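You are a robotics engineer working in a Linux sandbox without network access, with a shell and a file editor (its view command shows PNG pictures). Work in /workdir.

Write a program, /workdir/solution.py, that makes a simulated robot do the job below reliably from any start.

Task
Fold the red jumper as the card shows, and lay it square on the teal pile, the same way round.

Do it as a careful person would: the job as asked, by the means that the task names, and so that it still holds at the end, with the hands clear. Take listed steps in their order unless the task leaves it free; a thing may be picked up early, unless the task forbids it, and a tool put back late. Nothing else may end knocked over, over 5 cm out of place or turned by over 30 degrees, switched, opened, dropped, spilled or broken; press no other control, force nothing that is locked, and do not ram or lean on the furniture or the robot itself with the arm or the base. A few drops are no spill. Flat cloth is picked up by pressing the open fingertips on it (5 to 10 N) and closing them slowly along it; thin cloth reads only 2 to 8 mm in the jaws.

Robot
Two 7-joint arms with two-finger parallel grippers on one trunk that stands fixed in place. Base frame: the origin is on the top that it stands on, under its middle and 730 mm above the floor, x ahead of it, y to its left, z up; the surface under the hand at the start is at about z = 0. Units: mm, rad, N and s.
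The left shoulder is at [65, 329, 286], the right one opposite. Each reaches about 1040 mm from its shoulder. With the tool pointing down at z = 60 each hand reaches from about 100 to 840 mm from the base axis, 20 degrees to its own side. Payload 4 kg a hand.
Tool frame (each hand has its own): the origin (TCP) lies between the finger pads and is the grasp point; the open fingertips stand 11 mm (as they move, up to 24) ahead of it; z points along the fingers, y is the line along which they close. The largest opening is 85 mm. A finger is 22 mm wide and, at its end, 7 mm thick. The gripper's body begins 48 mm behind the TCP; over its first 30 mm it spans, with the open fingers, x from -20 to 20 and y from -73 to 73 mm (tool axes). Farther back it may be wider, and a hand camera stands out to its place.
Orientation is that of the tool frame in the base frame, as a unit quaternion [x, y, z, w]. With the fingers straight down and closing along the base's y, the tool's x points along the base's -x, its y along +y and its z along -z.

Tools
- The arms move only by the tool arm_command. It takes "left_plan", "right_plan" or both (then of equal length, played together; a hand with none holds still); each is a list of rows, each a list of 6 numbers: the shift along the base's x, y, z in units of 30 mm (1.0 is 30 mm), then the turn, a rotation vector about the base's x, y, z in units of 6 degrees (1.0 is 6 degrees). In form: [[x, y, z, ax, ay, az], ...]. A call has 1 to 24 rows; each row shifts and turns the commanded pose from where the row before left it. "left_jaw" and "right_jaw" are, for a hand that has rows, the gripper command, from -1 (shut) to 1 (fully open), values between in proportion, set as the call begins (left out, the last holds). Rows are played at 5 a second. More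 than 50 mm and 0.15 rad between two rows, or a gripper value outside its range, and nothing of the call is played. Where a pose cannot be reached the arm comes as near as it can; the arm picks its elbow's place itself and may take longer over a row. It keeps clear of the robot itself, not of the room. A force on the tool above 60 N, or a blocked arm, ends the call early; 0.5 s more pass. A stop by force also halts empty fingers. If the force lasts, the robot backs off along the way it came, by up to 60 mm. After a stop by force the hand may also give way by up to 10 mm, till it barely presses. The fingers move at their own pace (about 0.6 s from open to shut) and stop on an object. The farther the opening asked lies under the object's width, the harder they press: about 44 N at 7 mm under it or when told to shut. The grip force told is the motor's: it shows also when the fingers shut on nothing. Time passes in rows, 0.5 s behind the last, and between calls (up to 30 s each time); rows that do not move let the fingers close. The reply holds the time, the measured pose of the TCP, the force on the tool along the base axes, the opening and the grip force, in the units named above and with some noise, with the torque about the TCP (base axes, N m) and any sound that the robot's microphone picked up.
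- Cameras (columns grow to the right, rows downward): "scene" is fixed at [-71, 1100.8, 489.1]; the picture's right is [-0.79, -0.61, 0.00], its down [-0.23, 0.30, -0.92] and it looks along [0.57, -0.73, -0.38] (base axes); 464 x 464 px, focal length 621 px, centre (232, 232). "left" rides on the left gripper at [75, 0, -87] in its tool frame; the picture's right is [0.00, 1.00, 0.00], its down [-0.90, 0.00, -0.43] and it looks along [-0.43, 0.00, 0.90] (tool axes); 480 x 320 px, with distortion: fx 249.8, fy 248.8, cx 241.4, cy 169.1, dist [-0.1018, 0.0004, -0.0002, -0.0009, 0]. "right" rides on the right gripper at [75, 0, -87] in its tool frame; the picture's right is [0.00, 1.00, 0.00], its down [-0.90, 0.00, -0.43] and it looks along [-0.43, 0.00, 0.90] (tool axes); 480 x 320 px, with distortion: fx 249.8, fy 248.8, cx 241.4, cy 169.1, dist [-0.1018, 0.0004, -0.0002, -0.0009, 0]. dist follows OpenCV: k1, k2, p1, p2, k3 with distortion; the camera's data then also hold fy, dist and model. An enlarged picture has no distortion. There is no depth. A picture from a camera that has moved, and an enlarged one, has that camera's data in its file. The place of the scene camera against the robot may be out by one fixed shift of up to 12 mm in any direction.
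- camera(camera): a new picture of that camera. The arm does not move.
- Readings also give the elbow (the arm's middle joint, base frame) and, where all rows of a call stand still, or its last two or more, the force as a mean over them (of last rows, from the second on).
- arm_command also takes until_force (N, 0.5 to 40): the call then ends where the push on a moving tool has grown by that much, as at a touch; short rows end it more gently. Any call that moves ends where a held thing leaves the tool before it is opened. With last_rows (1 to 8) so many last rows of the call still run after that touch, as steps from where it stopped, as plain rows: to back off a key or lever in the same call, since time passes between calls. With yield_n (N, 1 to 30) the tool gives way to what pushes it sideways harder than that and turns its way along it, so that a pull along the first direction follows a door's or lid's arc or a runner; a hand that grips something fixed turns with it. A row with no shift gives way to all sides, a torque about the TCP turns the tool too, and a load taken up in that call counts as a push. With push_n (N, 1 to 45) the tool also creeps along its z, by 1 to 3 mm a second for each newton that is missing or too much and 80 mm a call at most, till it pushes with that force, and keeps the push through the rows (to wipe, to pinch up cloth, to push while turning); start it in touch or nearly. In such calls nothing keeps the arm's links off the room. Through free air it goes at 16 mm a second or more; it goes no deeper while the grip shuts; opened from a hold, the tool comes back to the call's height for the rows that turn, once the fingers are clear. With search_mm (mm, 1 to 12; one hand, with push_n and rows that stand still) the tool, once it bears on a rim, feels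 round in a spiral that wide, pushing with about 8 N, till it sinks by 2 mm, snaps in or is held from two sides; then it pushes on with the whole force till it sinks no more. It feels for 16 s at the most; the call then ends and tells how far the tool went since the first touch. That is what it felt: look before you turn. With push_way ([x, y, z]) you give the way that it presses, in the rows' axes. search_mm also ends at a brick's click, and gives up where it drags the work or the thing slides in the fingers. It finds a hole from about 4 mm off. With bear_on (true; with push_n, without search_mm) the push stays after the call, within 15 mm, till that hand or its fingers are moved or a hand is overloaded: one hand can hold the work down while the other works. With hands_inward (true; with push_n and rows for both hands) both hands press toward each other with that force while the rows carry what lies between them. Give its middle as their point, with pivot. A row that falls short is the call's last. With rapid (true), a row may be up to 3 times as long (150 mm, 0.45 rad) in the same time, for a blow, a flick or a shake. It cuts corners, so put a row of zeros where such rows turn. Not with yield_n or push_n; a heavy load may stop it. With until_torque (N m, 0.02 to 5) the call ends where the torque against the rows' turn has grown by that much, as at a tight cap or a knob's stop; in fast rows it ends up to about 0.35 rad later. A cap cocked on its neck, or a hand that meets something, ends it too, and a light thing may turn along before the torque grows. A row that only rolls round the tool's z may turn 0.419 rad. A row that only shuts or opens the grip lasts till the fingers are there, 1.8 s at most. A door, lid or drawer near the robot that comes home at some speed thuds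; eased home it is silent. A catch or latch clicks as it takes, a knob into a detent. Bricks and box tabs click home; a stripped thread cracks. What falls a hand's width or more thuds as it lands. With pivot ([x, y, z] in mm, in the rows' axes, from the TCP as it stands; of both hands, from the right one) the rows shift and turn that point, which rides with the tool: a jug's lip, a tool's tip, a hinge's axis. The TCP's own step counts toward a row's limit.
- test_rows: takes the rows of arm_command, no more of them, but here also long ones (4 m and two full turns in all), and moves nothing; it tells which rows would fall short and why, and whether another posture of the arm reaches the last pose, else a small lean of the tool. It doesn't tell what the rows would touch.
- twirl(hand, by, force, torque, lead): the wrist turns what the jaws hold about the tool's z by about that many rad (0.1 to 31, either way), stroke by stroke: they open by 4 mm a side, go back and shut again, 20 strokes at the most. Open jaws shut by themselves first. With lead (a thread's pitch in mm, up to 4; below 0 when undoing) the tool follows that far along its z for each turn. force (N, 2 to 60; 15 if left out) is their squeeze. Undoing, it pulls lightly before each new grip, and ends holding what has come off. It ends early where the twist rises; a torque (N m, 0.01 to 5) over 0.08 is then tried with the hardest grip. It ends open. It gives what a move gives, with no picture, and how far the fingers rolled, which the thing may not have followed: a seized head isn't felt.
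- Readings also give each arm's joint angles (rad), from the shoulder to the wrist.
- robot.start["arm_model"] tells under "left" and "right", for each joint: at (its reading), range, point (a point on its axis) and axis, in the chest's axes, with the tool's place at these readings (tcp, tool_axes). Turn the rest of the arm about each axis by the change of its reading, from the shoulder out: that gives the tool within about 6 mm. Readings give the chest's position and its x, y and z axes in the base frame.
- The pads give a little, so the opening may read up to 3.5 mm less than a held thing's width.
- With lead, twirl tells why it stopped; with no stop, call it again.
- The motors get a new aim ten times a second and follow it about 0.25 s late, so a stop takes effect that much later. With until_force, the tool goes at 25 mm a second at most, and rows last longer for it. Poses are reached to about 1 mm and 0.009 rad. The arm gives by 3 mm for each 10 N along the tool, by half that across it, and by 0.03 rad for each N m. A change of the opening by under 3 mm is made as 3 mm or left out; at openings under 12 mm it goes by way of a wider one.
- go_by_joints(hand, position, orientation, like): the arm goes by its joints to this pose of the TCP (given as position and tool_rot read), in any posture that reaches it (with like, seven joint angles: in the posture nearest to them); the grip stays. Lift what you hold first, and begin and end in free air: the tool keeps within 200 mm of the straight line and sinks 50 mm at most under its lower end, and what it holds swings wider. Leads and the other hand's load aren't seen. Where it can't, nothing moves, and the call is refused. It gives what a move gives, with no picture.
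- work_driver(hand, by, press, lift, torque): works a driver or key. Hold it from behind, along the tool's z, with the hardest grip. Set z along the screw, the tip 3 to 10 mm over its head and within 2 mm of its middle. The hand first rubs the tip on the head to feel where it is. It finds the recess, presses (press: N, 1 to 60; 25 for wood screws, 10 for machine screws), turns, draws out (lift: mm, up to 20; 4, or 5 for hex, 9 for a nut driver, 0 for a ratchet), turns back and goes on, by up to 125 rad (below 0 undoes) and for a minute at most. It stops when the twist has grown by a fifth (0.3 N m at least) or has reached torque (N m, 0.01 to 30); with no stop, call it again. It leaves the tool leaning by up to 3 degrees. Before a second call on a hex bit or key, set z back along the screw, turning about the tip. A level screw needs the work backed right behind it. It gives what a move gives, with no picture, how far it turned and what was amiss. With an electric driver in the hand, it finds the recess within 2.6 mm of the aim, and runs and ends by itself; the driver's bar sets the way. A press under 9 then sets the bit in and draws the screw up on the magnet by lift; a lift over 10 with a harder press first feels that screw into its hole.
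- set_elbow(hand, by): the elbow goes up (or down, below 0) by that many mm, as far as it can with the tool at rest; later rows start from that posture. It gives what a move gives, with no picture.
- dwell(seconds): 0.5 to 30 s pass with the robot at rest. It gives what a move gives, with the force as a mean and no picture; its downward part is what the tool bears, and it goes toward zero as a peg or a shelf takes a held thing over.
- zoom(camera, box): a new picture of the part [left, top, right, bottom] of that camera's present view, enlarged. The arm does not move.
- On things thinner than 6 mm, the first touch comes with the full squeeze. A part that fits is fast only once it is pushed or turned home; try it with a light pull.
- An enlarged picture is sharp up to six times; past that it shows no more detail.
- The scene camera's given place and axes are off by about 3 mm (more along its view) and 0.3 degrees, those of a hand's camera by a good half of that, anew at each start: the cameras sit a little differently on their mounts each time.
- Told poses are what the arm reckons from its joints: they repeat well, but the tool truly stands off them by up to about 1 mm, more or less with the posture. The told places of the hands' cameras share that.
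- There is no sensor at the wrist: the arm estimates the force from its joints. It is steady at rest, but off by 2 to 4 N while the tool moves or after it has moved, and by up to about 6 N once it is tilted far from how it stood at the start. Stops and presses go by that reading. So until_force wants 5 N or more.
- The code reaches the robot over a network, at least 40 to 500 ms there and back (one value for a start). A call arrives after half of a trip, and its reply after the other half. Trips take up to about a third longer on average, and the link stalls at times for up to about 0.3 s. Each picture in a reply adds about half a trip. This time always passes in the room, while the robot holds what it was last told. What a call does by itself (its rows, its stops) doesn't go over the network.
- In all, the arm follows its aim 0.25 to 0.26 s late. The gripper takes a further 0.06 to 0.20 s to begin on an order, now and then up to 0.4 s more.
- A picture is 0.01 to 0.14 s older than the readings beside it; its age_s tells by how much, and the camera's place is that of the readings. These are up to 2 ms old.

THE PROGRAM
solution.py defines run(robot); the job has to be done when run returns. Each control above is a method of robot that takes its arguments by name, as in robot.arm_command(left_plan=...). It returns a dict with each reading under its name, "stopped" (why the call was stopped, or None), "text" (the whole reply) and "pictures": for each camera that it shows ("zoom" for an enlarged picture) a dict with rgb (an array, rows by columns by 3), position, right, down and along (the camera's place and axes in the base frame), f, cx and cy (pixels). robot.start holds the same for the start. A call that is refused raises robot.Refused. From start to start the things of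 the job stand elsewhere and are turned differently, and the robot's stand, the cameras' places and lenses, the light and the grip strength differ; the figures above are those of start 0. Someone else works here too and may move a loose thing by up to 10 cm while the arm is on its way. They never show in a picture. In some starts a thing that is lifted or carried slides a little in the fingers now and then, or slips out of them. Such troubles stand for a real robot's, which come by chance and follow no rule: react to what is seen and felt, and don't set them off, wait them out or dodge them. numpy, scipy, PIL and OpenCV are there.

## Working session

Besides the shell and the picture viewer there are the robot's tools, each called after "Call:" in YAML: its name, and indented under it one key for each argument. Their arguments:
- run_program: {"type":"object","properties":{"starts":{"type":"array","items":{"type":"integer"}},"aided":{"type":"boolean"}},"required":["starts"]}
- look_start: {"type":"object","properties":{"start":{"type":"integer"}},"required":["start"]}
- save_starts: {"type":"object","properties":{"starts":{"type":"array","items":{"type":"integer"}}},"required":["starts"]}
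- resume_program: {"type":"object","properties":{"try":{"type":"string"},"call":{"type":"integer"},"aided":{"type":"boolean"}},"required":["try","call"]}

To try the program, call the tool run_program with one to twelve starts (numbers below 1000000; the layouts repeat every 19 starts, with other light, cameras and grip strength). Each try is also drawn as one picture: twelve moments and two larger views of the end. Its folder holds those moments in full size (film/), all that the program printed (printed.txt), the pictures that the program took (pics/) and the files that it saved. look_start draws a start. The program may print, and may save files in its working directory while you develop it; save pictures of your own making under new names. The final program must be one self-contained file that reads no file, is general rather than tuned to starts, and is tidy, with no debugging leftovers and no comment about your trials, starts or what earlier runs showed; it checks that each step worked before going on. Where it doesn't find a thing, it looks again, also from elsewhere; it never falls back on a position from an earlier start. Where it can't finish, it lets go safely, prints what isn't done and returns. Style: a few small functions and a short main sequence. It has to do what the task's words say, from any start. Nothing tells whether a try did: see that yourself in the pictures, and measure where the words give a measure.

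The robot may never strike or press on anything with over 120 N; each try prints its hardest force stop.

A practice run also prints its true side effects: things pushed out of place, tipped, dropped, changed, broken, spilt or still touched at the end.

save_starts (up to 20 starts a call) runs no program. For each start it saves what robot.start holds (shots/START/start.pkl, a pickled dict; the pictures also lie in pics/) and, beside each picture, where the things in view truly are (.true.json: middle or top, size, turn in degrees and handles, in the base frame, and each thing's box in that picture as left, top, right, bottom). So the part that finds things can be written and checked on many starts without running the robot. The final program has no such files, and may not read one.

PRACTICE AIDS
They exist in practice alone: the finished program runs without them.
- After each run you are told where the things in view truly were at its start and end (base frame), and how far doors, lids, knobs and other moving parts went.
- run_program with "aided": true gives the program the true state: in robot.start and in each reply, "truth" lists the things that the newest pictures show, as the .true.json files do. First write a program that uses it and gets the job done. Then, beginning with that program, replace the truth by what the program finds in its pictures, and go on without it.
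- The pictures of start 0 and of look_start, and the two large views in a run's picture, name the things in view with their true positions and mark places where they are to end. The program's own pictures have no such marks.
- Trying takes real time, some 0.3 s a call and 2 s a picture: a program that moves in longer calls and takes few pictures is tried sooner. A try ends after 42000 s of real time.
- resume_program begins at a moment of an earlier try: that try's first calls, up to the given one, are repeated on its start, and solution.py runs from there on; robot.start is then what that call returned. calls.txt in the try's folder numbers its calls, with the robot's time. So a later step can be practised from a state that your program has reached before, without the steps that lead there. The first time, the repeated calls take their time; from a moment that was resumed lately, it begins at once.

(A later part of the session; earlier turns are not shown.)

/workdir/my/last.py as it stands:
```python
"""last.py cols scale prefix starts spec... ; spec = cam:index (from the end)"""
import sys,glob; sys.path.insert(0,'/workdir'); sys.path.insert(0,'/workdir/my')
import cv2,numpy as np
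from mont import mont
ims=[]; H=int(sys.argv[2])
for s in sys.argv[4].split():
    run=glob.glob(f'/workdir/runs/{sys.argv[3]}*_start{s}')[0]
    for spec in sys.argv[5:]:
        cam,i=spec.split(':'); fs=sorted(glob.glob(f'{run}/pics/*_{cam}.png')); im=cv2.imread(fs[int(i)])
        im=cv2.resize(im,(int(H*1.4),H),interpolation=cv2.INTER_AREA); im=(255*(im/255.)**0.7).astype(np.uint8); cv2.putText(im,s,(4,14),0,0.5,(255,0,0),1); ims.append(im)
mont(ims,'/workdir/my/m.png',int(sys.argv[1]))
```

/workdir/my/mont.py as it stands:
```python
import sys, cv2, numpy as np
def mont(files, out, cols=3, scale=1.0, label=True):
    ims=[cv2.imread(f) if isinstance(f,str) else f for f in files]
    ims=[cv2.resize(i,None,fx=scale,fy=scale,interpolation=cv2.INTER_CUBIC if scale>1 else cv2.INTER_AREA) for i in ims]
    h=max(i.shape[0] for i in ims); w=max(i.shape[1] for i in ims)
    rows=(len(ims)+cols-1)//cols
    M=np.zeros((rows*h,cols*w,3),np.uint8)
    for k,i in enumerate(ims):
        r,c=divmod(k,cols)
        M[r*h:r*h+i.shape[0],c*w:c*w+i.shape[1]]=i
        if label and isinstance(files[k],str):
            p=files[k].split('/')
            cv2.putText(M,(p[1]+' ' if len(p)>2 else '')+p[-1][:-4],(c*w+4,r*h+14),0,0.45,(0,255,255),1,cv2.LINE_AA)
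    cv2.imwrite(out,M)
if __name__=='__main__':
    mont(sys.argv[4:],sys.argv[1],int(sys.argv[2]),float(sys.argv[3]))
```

View /workdir/my/m1.png

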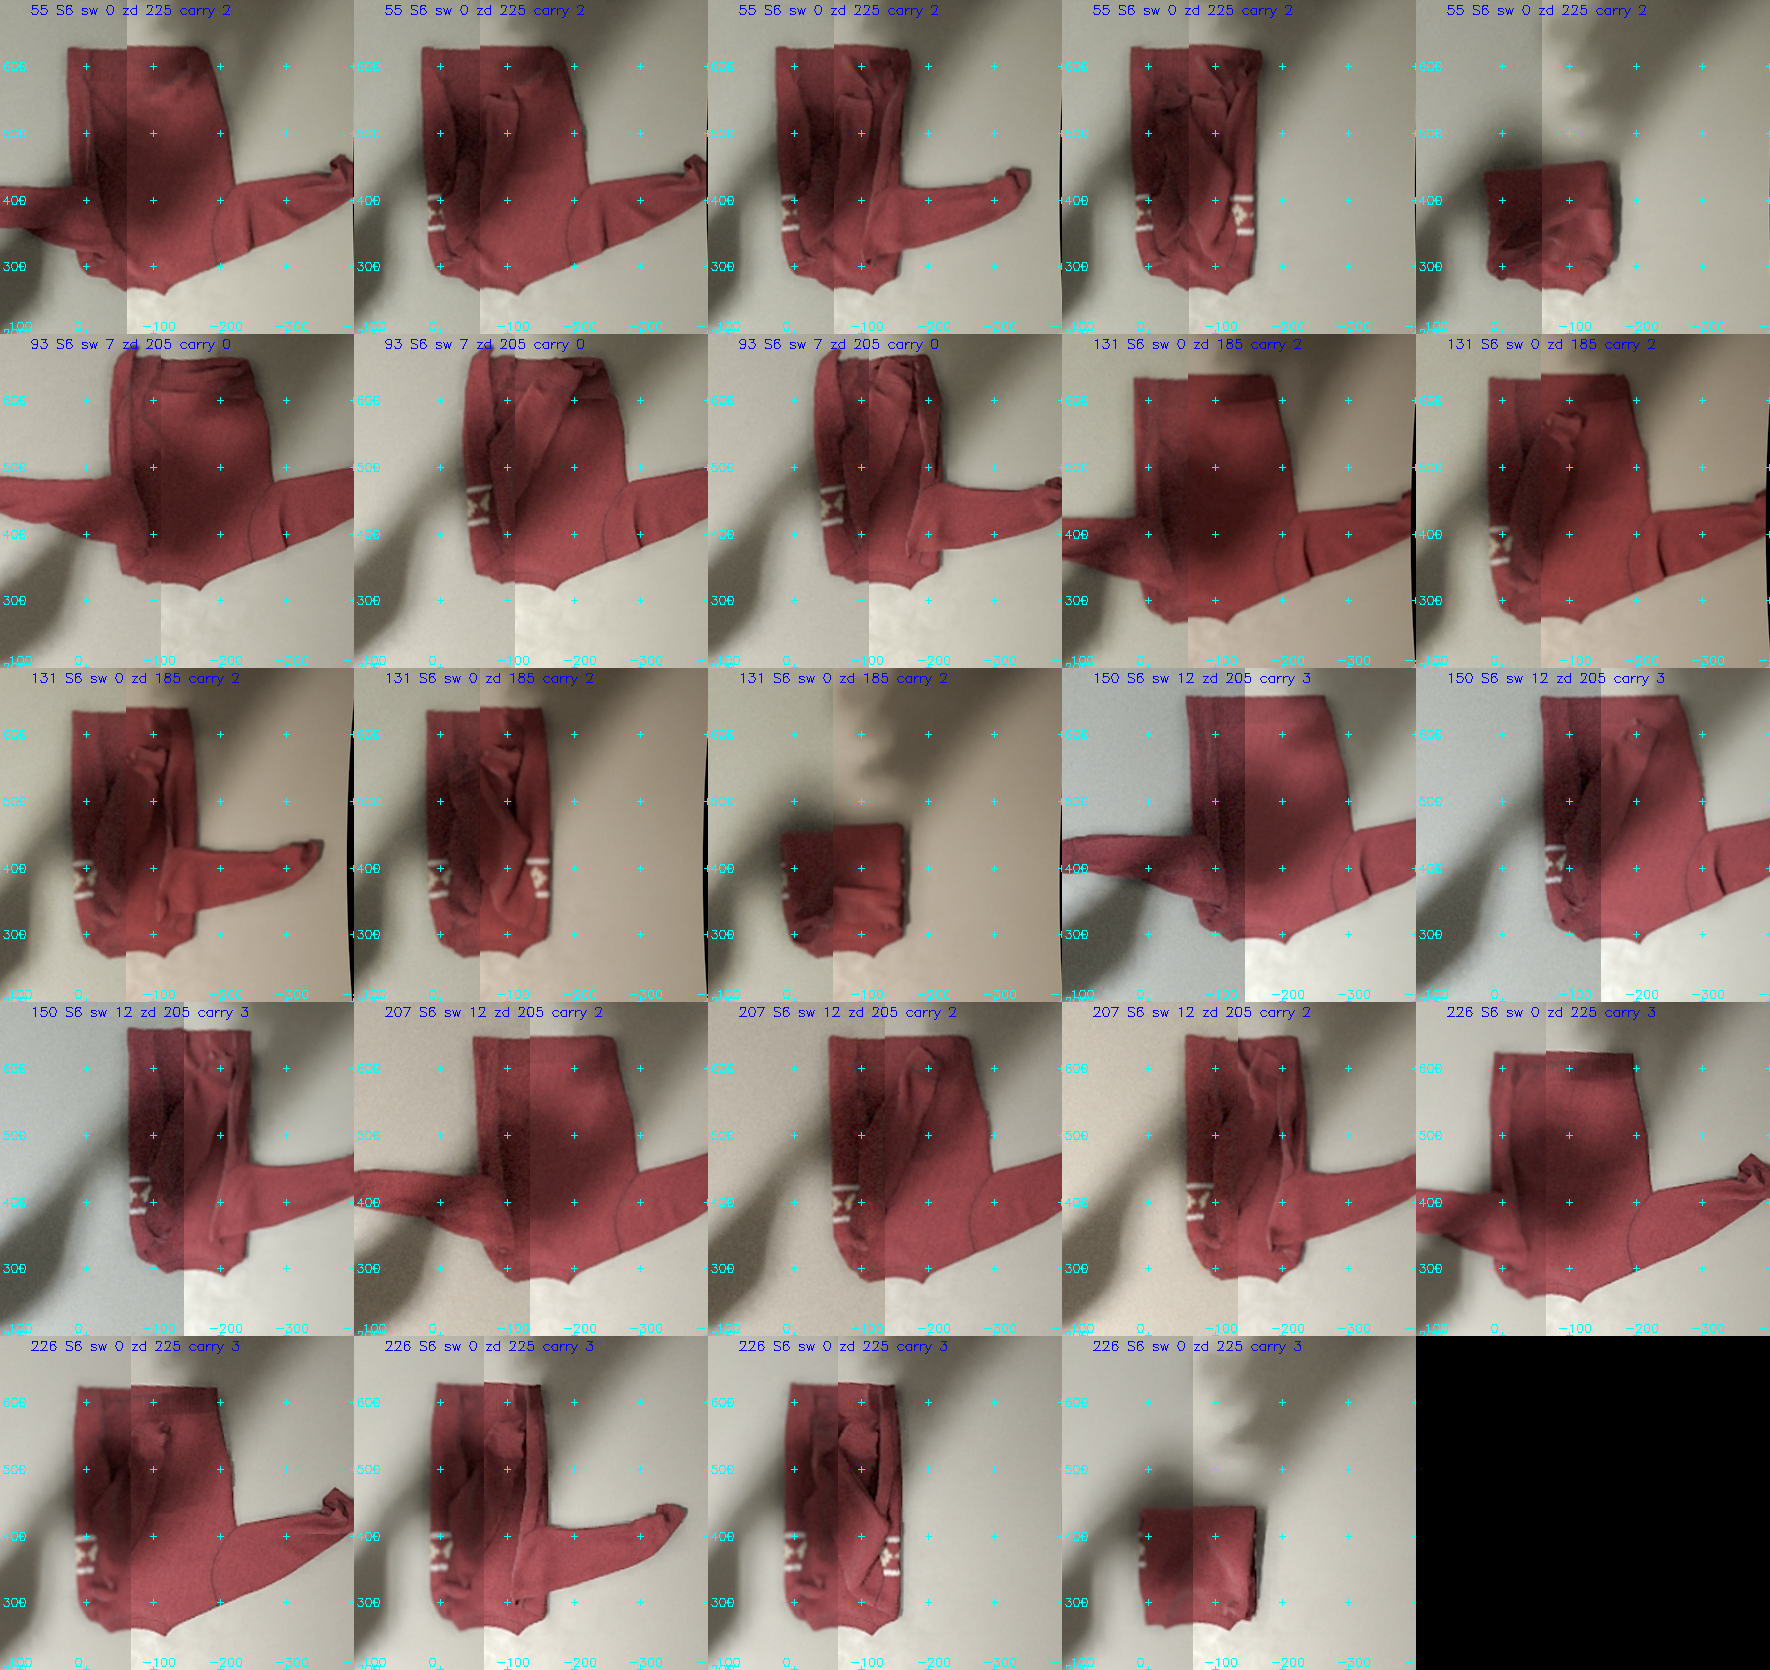

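View /workdir/my/m.png

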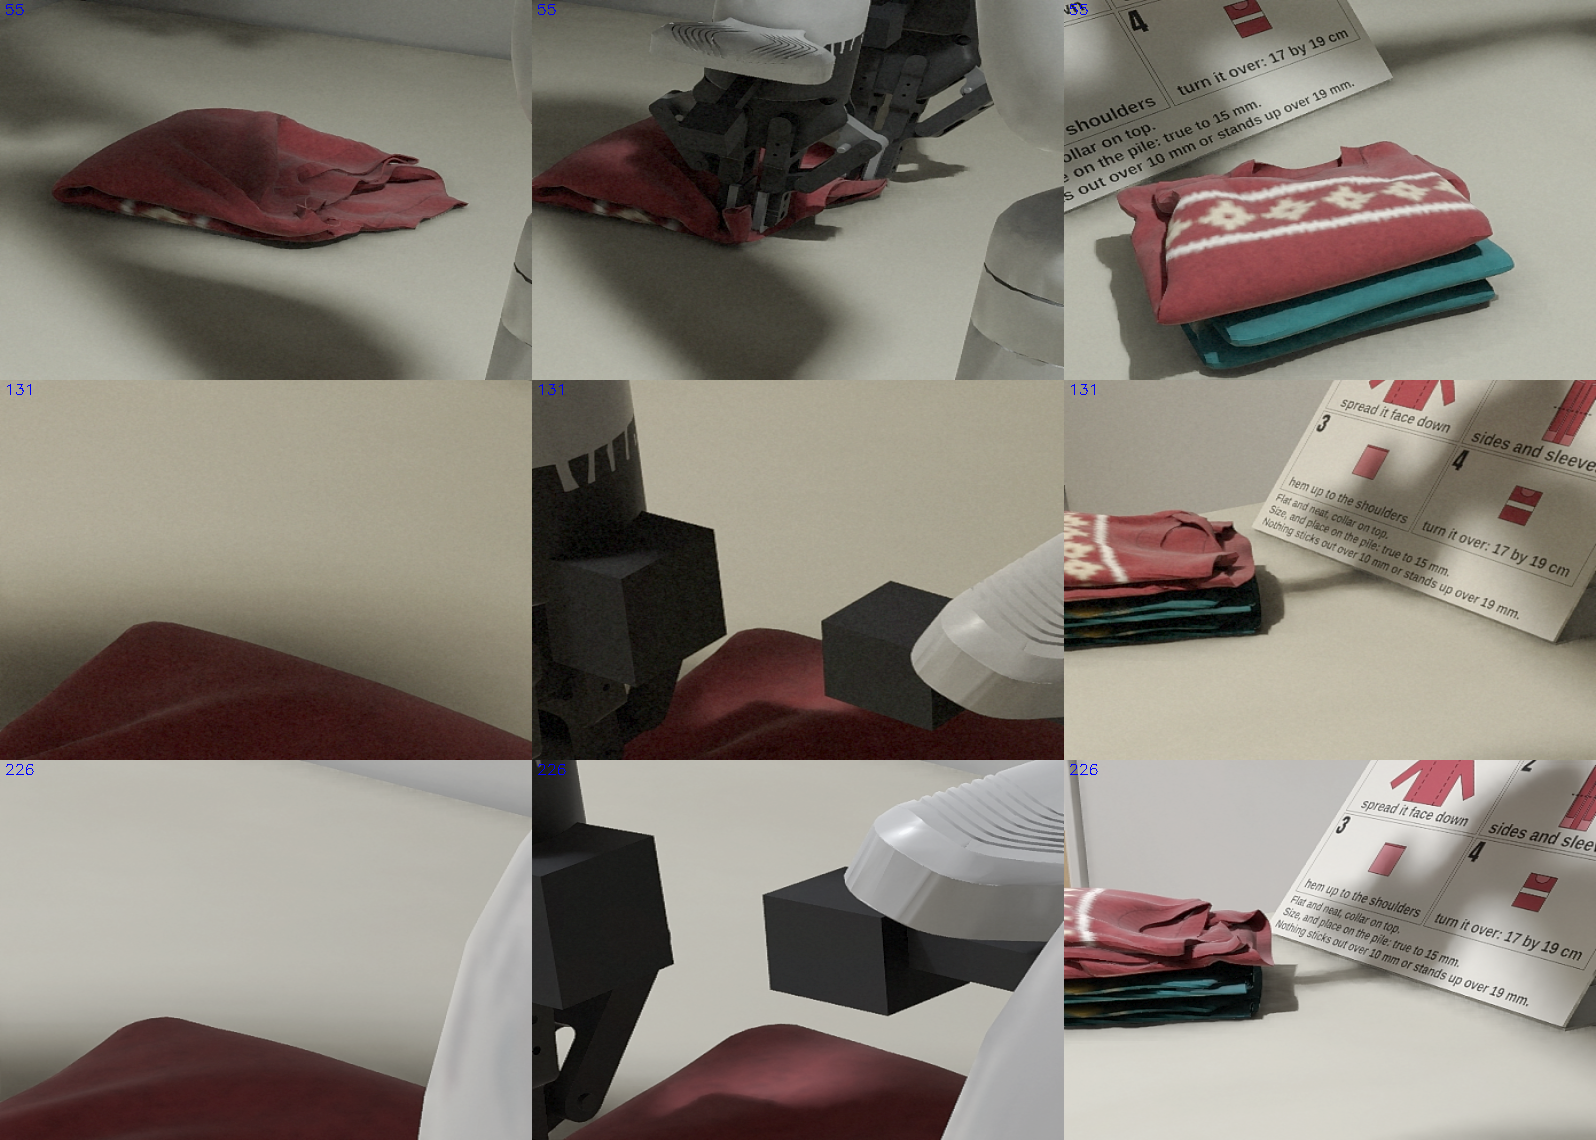

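```bash
cd /workdir; RES=0.55 python3 my/final.py 3 017 "17 55 131 169 226"; cat runs/017_start226/log.txt | cut -c1-230 | grep -v "^     " ; cat runs/017_start226/printed.txt | tail -20
```

```text
    truth centre=[502, 233, 24] own_corners=[[504, 331, 5], [601, 158, 3], [532, 194, 9], [449, 221, 3]] neck=[564, 265, 1] top_z=88 0.2
variant S6 sw 0 zd 225 carry 3
[down] t=24.6 real=74 l:[504, 319, 3, -91, 0, 0] F[0.0, 0.5, 7.0] w30.0 r:[592, 166, 4, -37, 0, 0] F[0.8, -1.6, 4.7] w29.6
[shut] t=27.0 real=222 l:[505, 319, 4, -91, 1, 0] F[-1.8, -0.2, 8.8] w3.2 r:[592, 166, 5, -37, 0, 0] F[-1.6, -3.1, 6.0] w3.2
    truth centre=[504, 233, 23] own_corners=[[511, 334, 6], [605, 155, 9], [532, 193, 9], [449, 221, 3]] neck=[565, 264, 2] top_z=87 0.19
[up] t=34.2 real=673 l:[329, 273, 327, 90, 0, 0] F[0.6, -0.8, -0.7] w2.8 r:[329, -396, 325, 90, 0, 0] F[-0.3, 0.8, -0.4] w2.8
    truth centre=[126, -71, 209] own_corners=[[119, 240, 306], [125, -357, 317], [130, -236, 162], [137, 85, 153]] neck=[132, -78, 110] top_z=325 0.17
[laid] t=40.8 real=938 l:[433, 256, 14, 70, 0, 0] F[0.9, -0.2, 0.0] w2.8 r:[432, -375, 14, 110, 0, 0] F[-0.1, -0.2, -0.8] w2.8
[open] t=42.4 real=1000 l:[432, 257, 14, 70, 0, 0] F[1.0, 0.8, 0.1] w50.0 r:[432, -375, 14, 110, 0, 0] F[0.2, -0.7, -1.2] w50.0
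[look1] t=51.1 real=1033 l:[339, 70, 380, 90, 0, 6] F[-1.2, -0.7, -0.2] w40.0 r:[339, -190, 380, -90, 0, -6] F[-0.7, -0.5, -2.5] w40.0
    tidy right [1.539, 0.028, 1.033, 1.538, 0.068, 1.644, -2.072] -> [0.778, 0.035, 0.237, 1.52, 0.08, 1.648, -2.105]
    truth centre=[356, -73, 6] own_corners=[[410, 248, 24], [448, -353, 13], [303, -233, 2], [323, 75, 11]] neck=[262, -73, 2] top_z=33 0.63
hem {'left': array([212.,  56.]), 'right': array([ 202., -188.])} crease 406.7
[down] t=59.9 real=1053 l:[223, 40, 1, 90, 0, 0] F[-1.4, 0.4, 4.6] w36.0 r:[214, -171, 2, -90, -5, -5] F[0.9, -2.2, 7.6] w36.8
[shut] t=62.1 real=1125 l:[224, 39, 2, 90, 0, 0] F[0.2, 1.1, 8.1] w2.4 r:[213, -170, 3, -90, -5, -5] F[0.5, -0.8, 12.6] w2.4
    truth centre=[349, -73, 6] own_corners=[[412, 245, 24], [451, -352, 12], [296, -232, 1], [309, 76, 8]] neck=[254, -72, 2] top_z=32 0.62
[flipped] t=65.5 real=1246 l:[602, 42, 8, 90, -10, 0] F[-0.1, 0.4, 0.9] w2.4 r:[601, -173, 7, -90, -10, 0] F[0.2, -0.6, -0.4] w2.4
[open] t=66.9 real=1289 l:[600, 41, 7, 90, -10, 0] F[0.0, -0.8, 0.2] w30.4 r:[600, -174, 6, -90, -10, 0] F[0.1, -0.4, -0.6] w30.4
[look2] t=72.2 real=1365 l:[421, 63, 380, 90, 0, 6] F[0.3, -0.5, 0.0] w40.4 r:[421, -195, 380, -90, 0, -6] F[0.6, -0.5, 1.1] w40.4
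    truth centre=[429, -71, 5] own_corners=[[413, 245, 24], [452, -351, 12], [308, -228, 1], [312, 80, 7]] neck=[261, -73, 2] top_z=32 0.92
frame [265.97486906 -71.52865144] 0.28647704810938723 30:108/-126 55:178/-185 100:244/-266 200:145/-308 260:138/-139 340:124/-127 ends -12 356
cuff left [164.25476672 335.68323308] 70.01518991032616 199.7090612904944
cuff right [ 176.29483267 -326.04202247] -65.72519208265113 195.3105780997589
side 1 left 152
side 1 right 123.54698704898365
[down] t=83.4 real=1389 l:[328, 73, 4, 0, -4, -6] F[0.3, 1.1, 6.3] w36.4 r:[604, 46, 2, 0, 0, -6] F[-0.3, -0.7, 0.2] w36.4
[shut] t=85.6 real=1477 l:[328, 55, 3, 0, -4, -6] F[-0.1, 2.3, 6.2] w2.4 r:[603, 27, 2, 0, 0, -6] F[-0.9, 0.1, 1.5] w2.8
[folded] t=87.8 real=1552 l:[327, -23, 15, 0, -4, 25] F[0.7, 0.7, 0.4] w2.4 r:[603, 7, 10, 0, 0, 25] F[-0.5, -0.9, -1.5] w2.8
[open] t=89.2 real=1592 l:[327, -23, 16, 0, -4, 25] F[0.5, 0.5, 0.4] w26.4 r:[603, 7, 11, 0, 0, 25] F[-0.3, -0.8, -1.3] w26.0
[side] t=98.8 real=1637 l:[419, 63, 380, 90, 0, 6] F[-1.4, 0.6, -0.5] w40.4 r:[420, -196, 381, -90, 0, -6] F[0.7, -1.2, 0.6] w40.0
    truth centre=[425, -93, 6] own_corners=[[385, 167, 28], [452, -351, 12], [308, -228, 1], [316, -27, 34]] neck=[262, -72, 2] top_z=34 0.78
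edges 30:81/-125 55:93/-184 100:259/-265 160:87/-332 220:87/-146 280:89/-135 340:84/-125 ends -10 356
cuff left [123.49104076 273.17673855] 83.75389639313917 252.6766932475785 R 240.61599015580114 target [275.03883584 -24.41400403]
[down] t=106.0 real=1664 l:[388, 196, 2, -6, 0, -6] F[0.4, -0.5, 1.5] w36.4 r:[370, -396, 220, -45, 0, 0] F[-0.3, -0.8, -0.6] w40.0
[shut] t=107.4 real=1718 l:[387, 178, 4, -6, 0, -6] F[-0.9, 2.9, 7.9] w3.6 r:[370, -396, 220, -45, 0, 0] F[-0.3, -0.8, -0.6] w40.0
[sleeve] t=112.4 real=1913 l:[540, -94, 14, 79, -15, 0] F[0.4, 1.0, -0.5] w3.2 r:[370, -396, 220, -45, 0, 0] F[-0.4, -0.8, -0.7] w40.0
[open] t=113.6 real=1964 l:[540, -95, 15, 79, -15, 0] F[1.2, 1.5, -1.5] w26.4 r:[370, -396, 220, -45, 0, 0] F[-0.4, -0.8, -0.8] w40.0
[lookT] t=120.7 real=2010 l:[421, 64, 380, 90, 0, 6] F[-0.3, 0.1, -0.6] w40.4 r:[420, -196, 380, -90, 0, -6] F[0.1, -1.6, -1.2] w40.0
    tidy left [1.038, 0.41, 0.599, 1.087, -0.133, 1.761, -2.068] -> [0.724, 0.386, 0.052, 1.068, 0.066, 1.758, -2.238]
    truth centre=[442, -128, 7] own_corners=[[547, -96, 5], [452, -351, 12], [308, -228, 1], [323, -38, 31]] neck=[262, -72, 2] top_z=37 0.68
edges 30:81/-124 55:84/-184 100:80/-265 160:87/-330 220:89/-146 280:91/-135 340:84/-125 ends -10 356
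side -1 right 152
side -1 left 124.88992507241703
[down] t=132.9 real=2029 l:[605, -186, 1, 1, 6, 0] F[0.0, -0.5, 4.7] w36.4 r:[329, -215, 4, 0, -4, 6] F[-1.6, -0.9, 4.0] w36.0
[shut] t=134.3 real=2092 l:[604, -170, 2, 0, 4, 2] F[-0.4, 0.0, 3.2] w3.2 r:[329, -197, 3, 0, -4, 6] F[0.4, -3.1, 6.2] w3.2
[folded] t=137.6 real=2272 l:[605, -144, 10, 0, 0, -25] F[1.4, 0.7, 1.5] w3.2 r:[327, -119, 17, 0, -4, -25] F[-0.8, -0.5, 0.4] w2.8
[open] t=139.0 real=2316 l:[605, -144, 10, 0, 0, -25] F[0.2, 0.0, 1.1] w26.0 r:[327, -119, 17, 0, -4, -25] F[-0.8, -0.5, 0.4] w26.0
[side] t=147.3 real=2362 l:[420, 64, 380, 90, 0, 6] F[0.2, 1.0, 0.1] w40.0 r:[420, -196, 379, -90, 0, -6] F[0.1, -1.4, -1.3] w40.0
    tidy right [0.84, 0.206, 0.534, 1.346, -0.01, 1.651, -1.887] -> [0.45, 0.199, 0.024, 1.332, 0.087, 1.655, -1.993]
    truth centre=[441, -108, 8] own_corners=[[550, -100, 5], [449, -337, 8], [307, -117, 24], [326, -37, 31]] neck=[265, -69, 2] top_z=36 0.55
edges 30:79/-87 55:86/-102 100:80/-237 160:85/-291 220:85/-88 280:85/-87 340:78/-81 ends -10 362
cuff right [ 164.89619011 -287.70643797] -75.46365859138692 274.4933445250353 R 269.17118653980265 target [304.08217449  24.47616979]
[down] t=157.8 real=2384 l:[370, 264, 221, 45, 0, 0] F[0.2, -0.2, -0.1] w40.0 r:[431, -352, 1, 15, -2, 6] F[-1.2, -1.6, 2.9] w36.0
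[shut] t=159.2 real=2435 l:[370, 264, 221, 45, 0, 0] F[0.2, -0.1, -0.3] w40.0 r:[427, -336, 3, 15, -1, 6] F[0.0, -2.0, 4.4] w2.0
[sleeve] t=164.6 real=2589 l:[370, 264, 221, 45, 0, 0] F[0.6, -0.3, -0.4] w40.0 r:[569, -46, 16, -79, -20, -4] F[-0.2, -1.1, -0.6] w2.0
[open] t=166.0 real=2627 l:[370, 264, 221, 45, 0, 0] F[0.5, -0.5, -0.4] w40.0 r:[569, -46, 17, -79, -20, -4] F[-0.2, -0.9, -0.6] w26.0
[lookT] t=173.2 real=2661 l:[420, 65, 380, 90, 0, 6] F[-0.2, 0.0, -0.8] w40.0 r:[421, -195, 380, -90, 0, -6] F[0.2, -1.3, -1.2] w40.0
    truth centre=[457, -73, 9] own_corners=[[550, -100, 5], [582, -62, 14], [313, -94, 14], [326, -37, 31]] neck=[265, -69, 2] top_z=36 0.44
edges 30:79/-85 55:86/-85 100:80/-58 160:84/-88 220:85/-89 280:85/-88 340:79/-81 ends -10 362
[down] t=181.1 real=2683 l:[616, -9, 3, 90, -6, -10] F[-0.5, 1.8, 1.0] w36.0 r:[615, -132, 4, -90, -6, 10] F[-0.3, -0.9, 1.4] w36.0
[shut] t=183.0 real=2754 l:[599, -10, 4, 91, -6, -10] F[0.7, 0.1, 2.0] w4.8 r:[599, -133, 6, -90, -6, 10] F[1.5, -1.6, 4.4] w3.6
    truth centre=[461, -74, 9] own_corners=[[552, -100, 5], [584, -62, 11], [319, -96, 14], [331, -39, 30]] neck=[271, -72, 2] top_z=36 0.42
[hem] t=187.0 real=2920 l:[300, -8, 25, 90, 22, -10] F[-0.5, 0.3, 0.8] w4.4 r:[297, -133, 22, -90, 11, 2] F[0.4, -0.3, -0.8] w3.6
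[open] t=188.5 real=2949 l:[300, -9, 25, 90, 22, -10] F[1.3, 0.4, -0.1] w28.4 r:[297, -133, 22, -90, 11, 2] F[0.1, -0.4, -0.8] w27.6
[hemmed] t=193.3 real=2973 l:[380, 64, 380, 90, 0, 6] F[1.1, 0.2, 0.0] w40.4 r:[380, -196, 380, -90, 0, -6] F[0.2, -0.5, -1.3] w40.4
    tidy left [1.192, 0.333, 0.677, 1.208, -0.115, 1.724, -2.124] -> [0.784, 0.305, 0.044, 1.187, 0.07, 1.721, -2.307]
    tidy right [1.147, 0.12, 0.782, 1.454, 0.01, 1.637, -1.934] -> [0.496, 0.11, 0.021, 1.436, 0.089, 1.641, -2.037]
    truth centre=[382, -75, 18] own_corners=[[418, -100, 9], [382, -78, 18], [314, -98, 10], [325, -43, 20]] neck=[270, -72, 2] top_z=50 0.21
package 40:81/-90 80:86/-90 120:80/-90 160:85/-92 ends -2 176
[down] t=211.4 real=2995 l:[288, -11, 2, 90, 4, -8] F[0.1, 0.6, 7.1] w48.8 r:[294, -136, 6, 90, -1, 16] F[1.2, 1.0, 12.7] w50.0
[shut] t=214.4 real=3060 l:[304, -12, 6, 90, 3, -8] F[-1.8, 1.4, 20.3] w3.6 r:[303, -137, 9, 90, 0, 18] F[-6.7, -2.9, 32.9] w5.2
[lifted] t=218.3 real=3138 l:[409, -5, 241, 90, -1, -8] F[0.8, -0.2, -0.6] w3.2 r:[414, -137, 239, 90, 0, 20] F[-0.2, -2.0, -1.8] w5.2
    truth centre=[419, -70, 155] own_corners=[[416, -95, 117], [408, -72, 150], [411, -99, 218], [414, -44, 201]] neck=[393, -60, 245] top_z=264 0.09
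L 136.22790183729728 t1 49.83901474551148
[over] t=225.3 real=3238 l:[277, 781, 222, 65, -3, -7] F[0.8, 0.0, -0.9] w3.2 r:[222, 663, 221, 65, -3, 66] F[0.1, -2.7, -3.0] w5.2
[placed] t=229.5 real=3304 l:[402, 721, 80, 67, -32, 6] F[1.0, -0.1, -0.3] w3.2 r:[347, 603, 81, 59, -9, 65] F[-1.6, -2.4, -1.9] w5.2
    truth centre=[312, 695, 73] own_corners=[[264, 689, 83], [304, 698, 84], [344, 646, 61], [346, 709, 63]] neck=[379, 675, 83] top_z=105 0.19
[open] t=232.1 real=3342 l:[401, 722, 80, 67, -32, 6] F[1.4, 0.4, -0.1] w32.4 r:[347, 603, 81, 59, -9, 65] F[-1.0, -2.3, -2.0] w32.0
[end] t=240.8 real=3366 l:[328, 651, 331, 90, 0, 11] F[0.4, 0.6, 0.0] w32.4 r:[380, 101, 200, 60, 0, 20] F[0.6, -0.6, -1.0] w32.0
    truth centre=[312, 694, 71] own_corners=[[261, 690, 81], [302, 699, 83], [340, 648, 59], [344, 709, 64]] neck=[380, 671, 58] top_z=104 0.22
```

View /workdir/my/m.png

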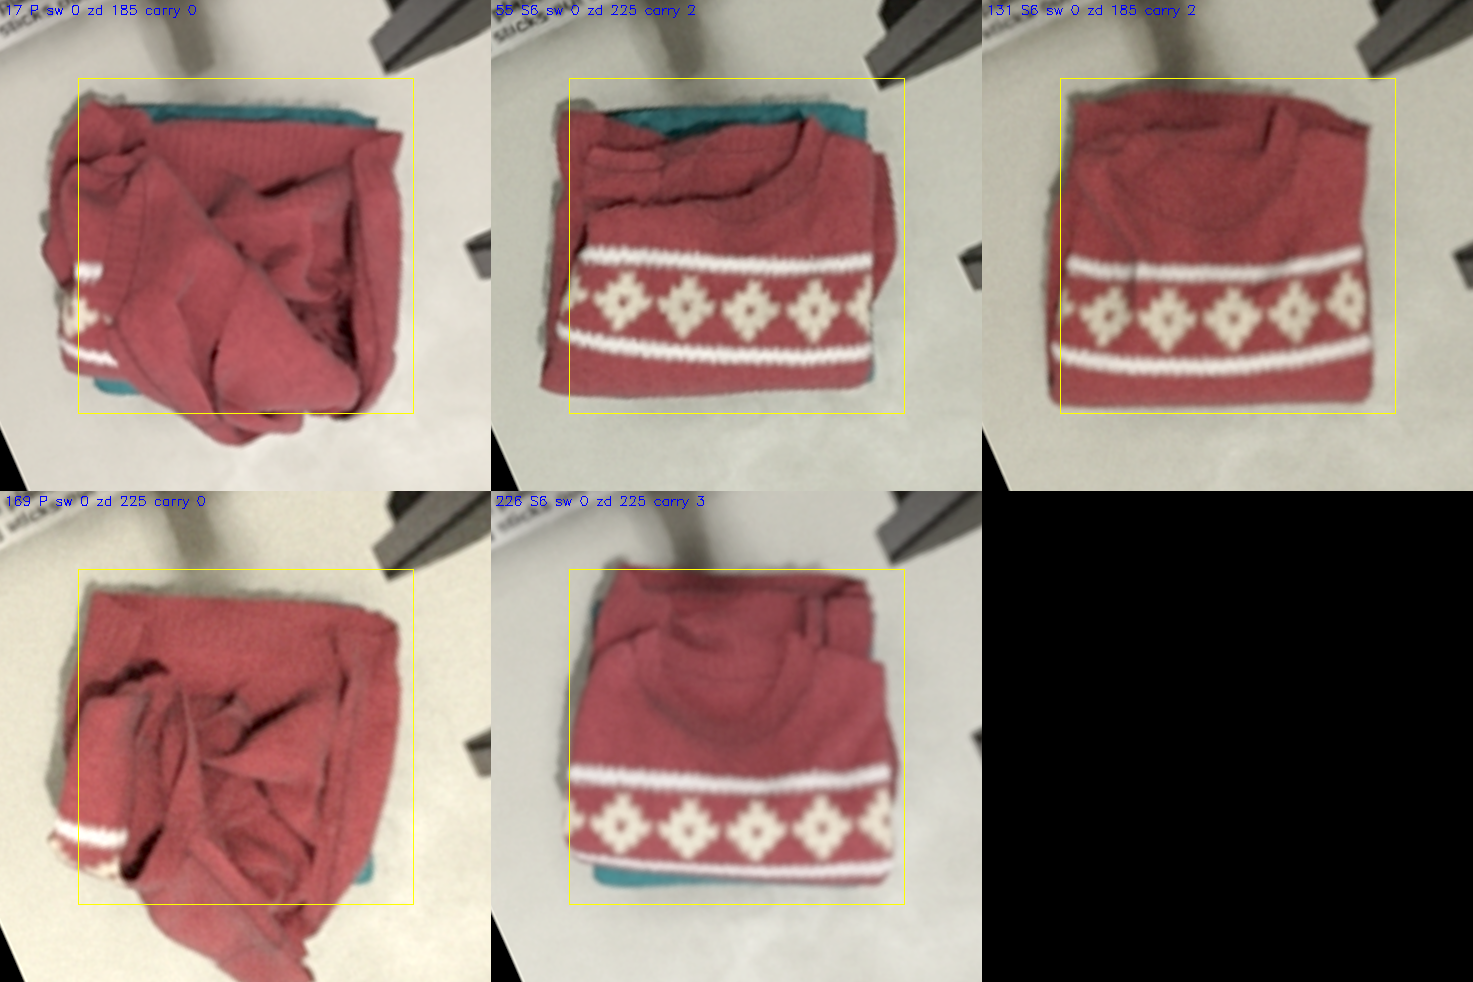

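```bash
cd /workdir
python3 my/last.py 4 330 017 "55 131 226 17 169" zoom:-3 zoom:-2; for s in 55 131 17 169; do tail -12 runs/017_start$s/log.txt | cut -c1-200; done; grep -n "grip(" old/exp13.py | tail -3
```

```text
package 40:100/-91 80:96/-93 120:97/-90 160:102/-85 ends -7 184
[down] t=193.2 real=2734 l:[304, -11, 4, 91, 4, -8] F[1.3, 0.7, 12.3] w49.8 r:[292, -136, 4, 92, -1, 16] F[0.2, -0.1, 10.5] w48.6
[shut] t=195.0 real=2846 l:[322, -11, 7, 92, 4, -8] F[1.0, 1.1, 26.1] w8.0 r:[307, -135, 7, 92, 0, 19] F[-0.8, -1.3, 26.3] w7.2
[lifted] t=198.2 real=2941 l:[414, 0, 238, 91, -1, -7] F[2.4, 0.0, -0.5] w6.5 r:[422, -135, 242, 91, -1, 20] F[0.3, 0.2, 0.3] w6.5
    truth centre=[432, -60, 162] own_corners=[[430, -91, 144], [431, -62, 133], [428, -95, 227], [417, -27, 241]] neck=[403, -79, 245] top_z=260 0.11
L 134.6589175345041 t1 44.302733708187645
[over] t=206.0 real=3053 l:[278, 780, 220, 65, -3, -7] F[0.3, 0.2, -0.4] w6.5 r:[221, 662, 220, 65, -3, 66] F[0.8, -0.2, 3.4] w6.5
[placed] t=210.5 real=3118 l:[397, 724, 70, 67, -33, 6] F[-0.8, 0.5, 0.7] w6.5 r:[342, 607, 70, 59, -9, 66] F[1.8, 0.6, 5.1] w6.8
    truth centre=[316, 709, 70] own_corners=[[283, 691, 80], [292, 723, 79], [354, 652, 61], [387, 700, 73]] neck=[356, 659, 88] top_z=100 0.19
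[open] t=212.3 real=3145 l:[396, 724, 70, 67, -33, 6] F[-0.2, 0.2, 0.1] w32.3 r:[341, 607, 70, 59, -9, 66] F[0.6, 0.2, 5.3] w31.5
[end] t=219.3 real=3169 l:[329, 651, 329, 90, 0, 11] F[1.3, 0.9, -0.2] w32.3 r:[380, 100, 200, 60, 0, 20] F[0.8, 1.4, 0.5] w31.5
    truth centre=[316, 705, 69] own_corners=[[282, 685, 80], [290, 718, 79], [356, 653, 62], [386, 698, 64]] neck=[395, 648, 57] top_z=102 0.22
package 40:88/-87 80:88/-88 120:90/-91 160:96/-91 ends -7 183
[down] t=189.9 real=2868 l:[299, -12, 3, 92, 4, -8] F[-0.8, 0.9, 11.5] w49.5 r:[303, -137, 6, 92, 0, 18] F[2.9, -1.9, 12.3] w49.5
[shut] t=192.2 real=2953 l:[316, -13, 5, 92, 3, -8] F[-4.1, 2.5, 22.3] w18.3 r:[319, -137, 9, 92, 2, 20] F[1.6, -2.1, 27.2] w7.2
[lifted] t=195.0 real=3010 l:[419, -3, 241, 92, 0, -8] F[-1.8, -0.5, -0.6] w6.9 r:[423, -136, 240, 91, 0, 20] F[1.7, -1.3, -1.2] w6.3
    truth centre=[430, -68, 152] own_corners=[[439, -119, 123], [441, -74, 119], [427, -102, 231], [429, -45, 214]] neck=[404, -68, 239] top_z=258 0.08
L 142.80782429670927 t1 51.72697676994808
[over] t=203.1 real=3124 l:[276, 780, 228, 65, -3, -7] F[-0.3, -0.7, 0.6] w6.3 r:[222, 662, 227, 65, -3, 66] F[1.6, -3.4, 2.4] w6.0
[placed] t=206.4 real=3175 l:[404, 721, 71, 67, -33, 6] F[-2.3, 0.6, 1.1] w6.3 r:[348, 605, 72, 60, -9, 66] F[1.2, -4.5, 2.8] w6.3
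    truth centre=[309, 700, 68] own_corners=[[259, 665, 68], [278, 711, 64], [357, 638, 64], [356, 694, 56]] neck=[363, 671, 80] top_z=98 0.2
[open] t=207.8 real=3198 l:[403, 722, 70, 67, -33, 5] F[-2.3, -0.1, -0.4] w32.4 r:[348, 604, 70, 60, -9, 66] F[-0.3, -2.2, 3.3] w32.1
[end] t=214.0 real=3224 l:[329, 651, 330, 90, 0, 11] F[-2.3, 0.3, -1.0] w32.4 r:[380, 100, 200, 60, 0, 20] F[3.3, -0.8, 0.9] w32.4
    truth centre=[309, 699, 68] own_corners=[[259, 664, 68], [277, 709, 64], [356, 638, 60], [356, 692, 57]] neck=[394, 656, 64] top_z=98 0.23
package 40:96/-89 80:98/-88 120:95/-88 160:96/-92 ends -10 184
[down] t=204.3 real=3207 l:[295, -26, 4, 96, 4, -8] F[-0.9, 2.1, 9.2] w40.0 r:[303, -152, 7, 95, -1, 18] F[2.1, 0.1, 15.8] w40.8
[shut] t=205.6 real=3227 l:[309, -26, 6, 95, 4, -8] F[-1.4, 2.5, 18.1] w4.4 r:[310, -151, 9, 96, 0, 19] F[-3.9, -3.8, 33.3] w2.0
[lifted] t=209.2 real=3275 l:[408, -9, 241, 95, 0, -8] F[-0.8, 0.1, -0.5] w2.8 r:[423, -141, 241, 95, -1, 20] F[-1.1, 1.0, -2.7] w2.0
    truth centre=[410, -58, 130] own_corners=[[432, -119, 87], [422, -91, 101], [337, -11, 57], [416, -42, 211]] neck=[389, -8, 212] top_z=255 0.14
L 150.03038989625173 t1 57.20158645052979
[over] t=216.6 real=3353 l:[276, 780, 236, 65, -4, -7] F[-0.2, 1.9, -0.7] w2.8 r:[222, 661, 235, 65, -3, 66] F[-1.5, -3.6, 1.7] w2.0
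[placed] t=221.4 real=3416 l:[408, 720, 70, 67, -32, 6] F[-0.8, 1.0, 1.4] w2.8 r:[352, 601, 70, 59, -9, 66] F[0.2, -2.4, 2.3] w2.0
    truth centre=[308, 710, 74] own_corners=[[266, 660, 60], [287, 691, 76], [234, 734, 68], [373, 716, 56]] neck=[379, 735, 86] top_z=117 0.22
[open] t=223.4 real=3440 l:[408, 720, 70, 67, -32, 5] F[-0.1, 0.9, 0.7] w32.0 r:[353, 602, 70, 59, -9, 66] F[0.1, -1.7, 2.6] w32.0
[end] t=230.7 real=3460 l:[329, 650, 330, 90, 0, 11] F[-1.2, 1.5, 1.1] w32.0 r:[379, 100, 200, 60, 0, 20] F[-0.5, -0.4, -0.3] w32.0
    truth centre=[306, 710, 74] own_corners=[[266, 659, 61], [285, 691, 76], [232, 734, 61], [373, 717, 56]] neck=[375, 737, 90] top_z=117 0.23
package 40:90/-98 80:87/-101 120:88/-98 160:81/-97 ends -3 179
[down] t=196.6 real=3050 l:[275, -18, 5, 91, 4, -8] F[-0.3, 1.2, 9.3] w40.5 r:[289, -143, 6, 92, -2, 16] F[0.5, 1.9, 13.6] w40.5
[shut] t=197.8 real=3073 l:[288, -19, 7, 91, 3, -8] F[-4.4, 0.1, 23.6] w3.3 r:[300, -143, 7, 91, -1, 18] F[-5.1, -2.3, 30.8] w2.7
[lifted] t=200.8 real=3119 l:[399, -8, 240, 91, 0, -7] F[1.3, -0.9, -0.2] w3.3 r:[403, -143, 243, 91, -1, 20] F[-0.3, 1.4, 0.4] w2.7
    truth centre=[401, -72, 146] own_corners=[[418, -86, 97], [426, -85, 123], [396, -117, 226], [404, -35, 197]] neck=[383, -52, 246] top_z=262 0.1
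L 142.54908662230739 t1 56.13385705842201
[over] t=208.9 real=3222 l:[277, 781, 228, 65, -3, -7] F[0.2, -0.3, -1.2] w3.3 r:[222, 663, 227, 65, -3, 66] F[-3.4, 1.3, 3.8] w2.7
[placed] t=213.1 real=3278 l:[408, 719, 71, 67, -32, 6] F[-0.2, 0.6, 1.7] w3.3 r:[352, 602, 70, 59, -8, 66] F[-4.8, 1.8, 4.3] w2.7
    truth centre=[305, 723, 72] own_corners=[[281, 711, 58], [301, 689, 61], [216, 693, 97], [364, 722, 70]] neck=[377, 709, 93] top_z=121 0.22
[open] t=214.7 real=3298 l:[407, 719, 70, 67, -32, 6] F[-0.1, 0.1, 1.1] w32.1 r:[352, 602, 70, 59, -8, 66] F[-3.9, 0.8, 4.1] w31.5
[end] t=221.4 real=3320 l:[328, 651, 330, 90, 0, 11] F[1.9, 0.7, 0.7] w32.1 r:[380, 101, 200, 60, 0, 20] F[-0.5, 0.6, 2.4] w31.5
    truth centre=[298, 726, 68] own_corners=[[280, 711, 59], [300, 690, 62], [193, 710, 77], [353, 729, 77]] neck=[342, 711, 109] top_z=124 0.26
77:        G[h]=grip(F.w(*tipp),0,F.a+a,34,z=1); a0=ang(tipp-root); a1=np.degrees(np.arcsin((mid+30*k-root[1])/L)); side=-12*k*unit(F.a+90)
87:        G[h]=grip(F.w(end-a+W/2,v),F.a+180,F.a+90*k,W,6,side); u1=top+22+a
101:        G[h]=grip(F.w(u0[h]-e*W/2,v),F.a+90-90*e,F.a+90,W,3,side[h]*unit(F.a+90),z=-1)
```

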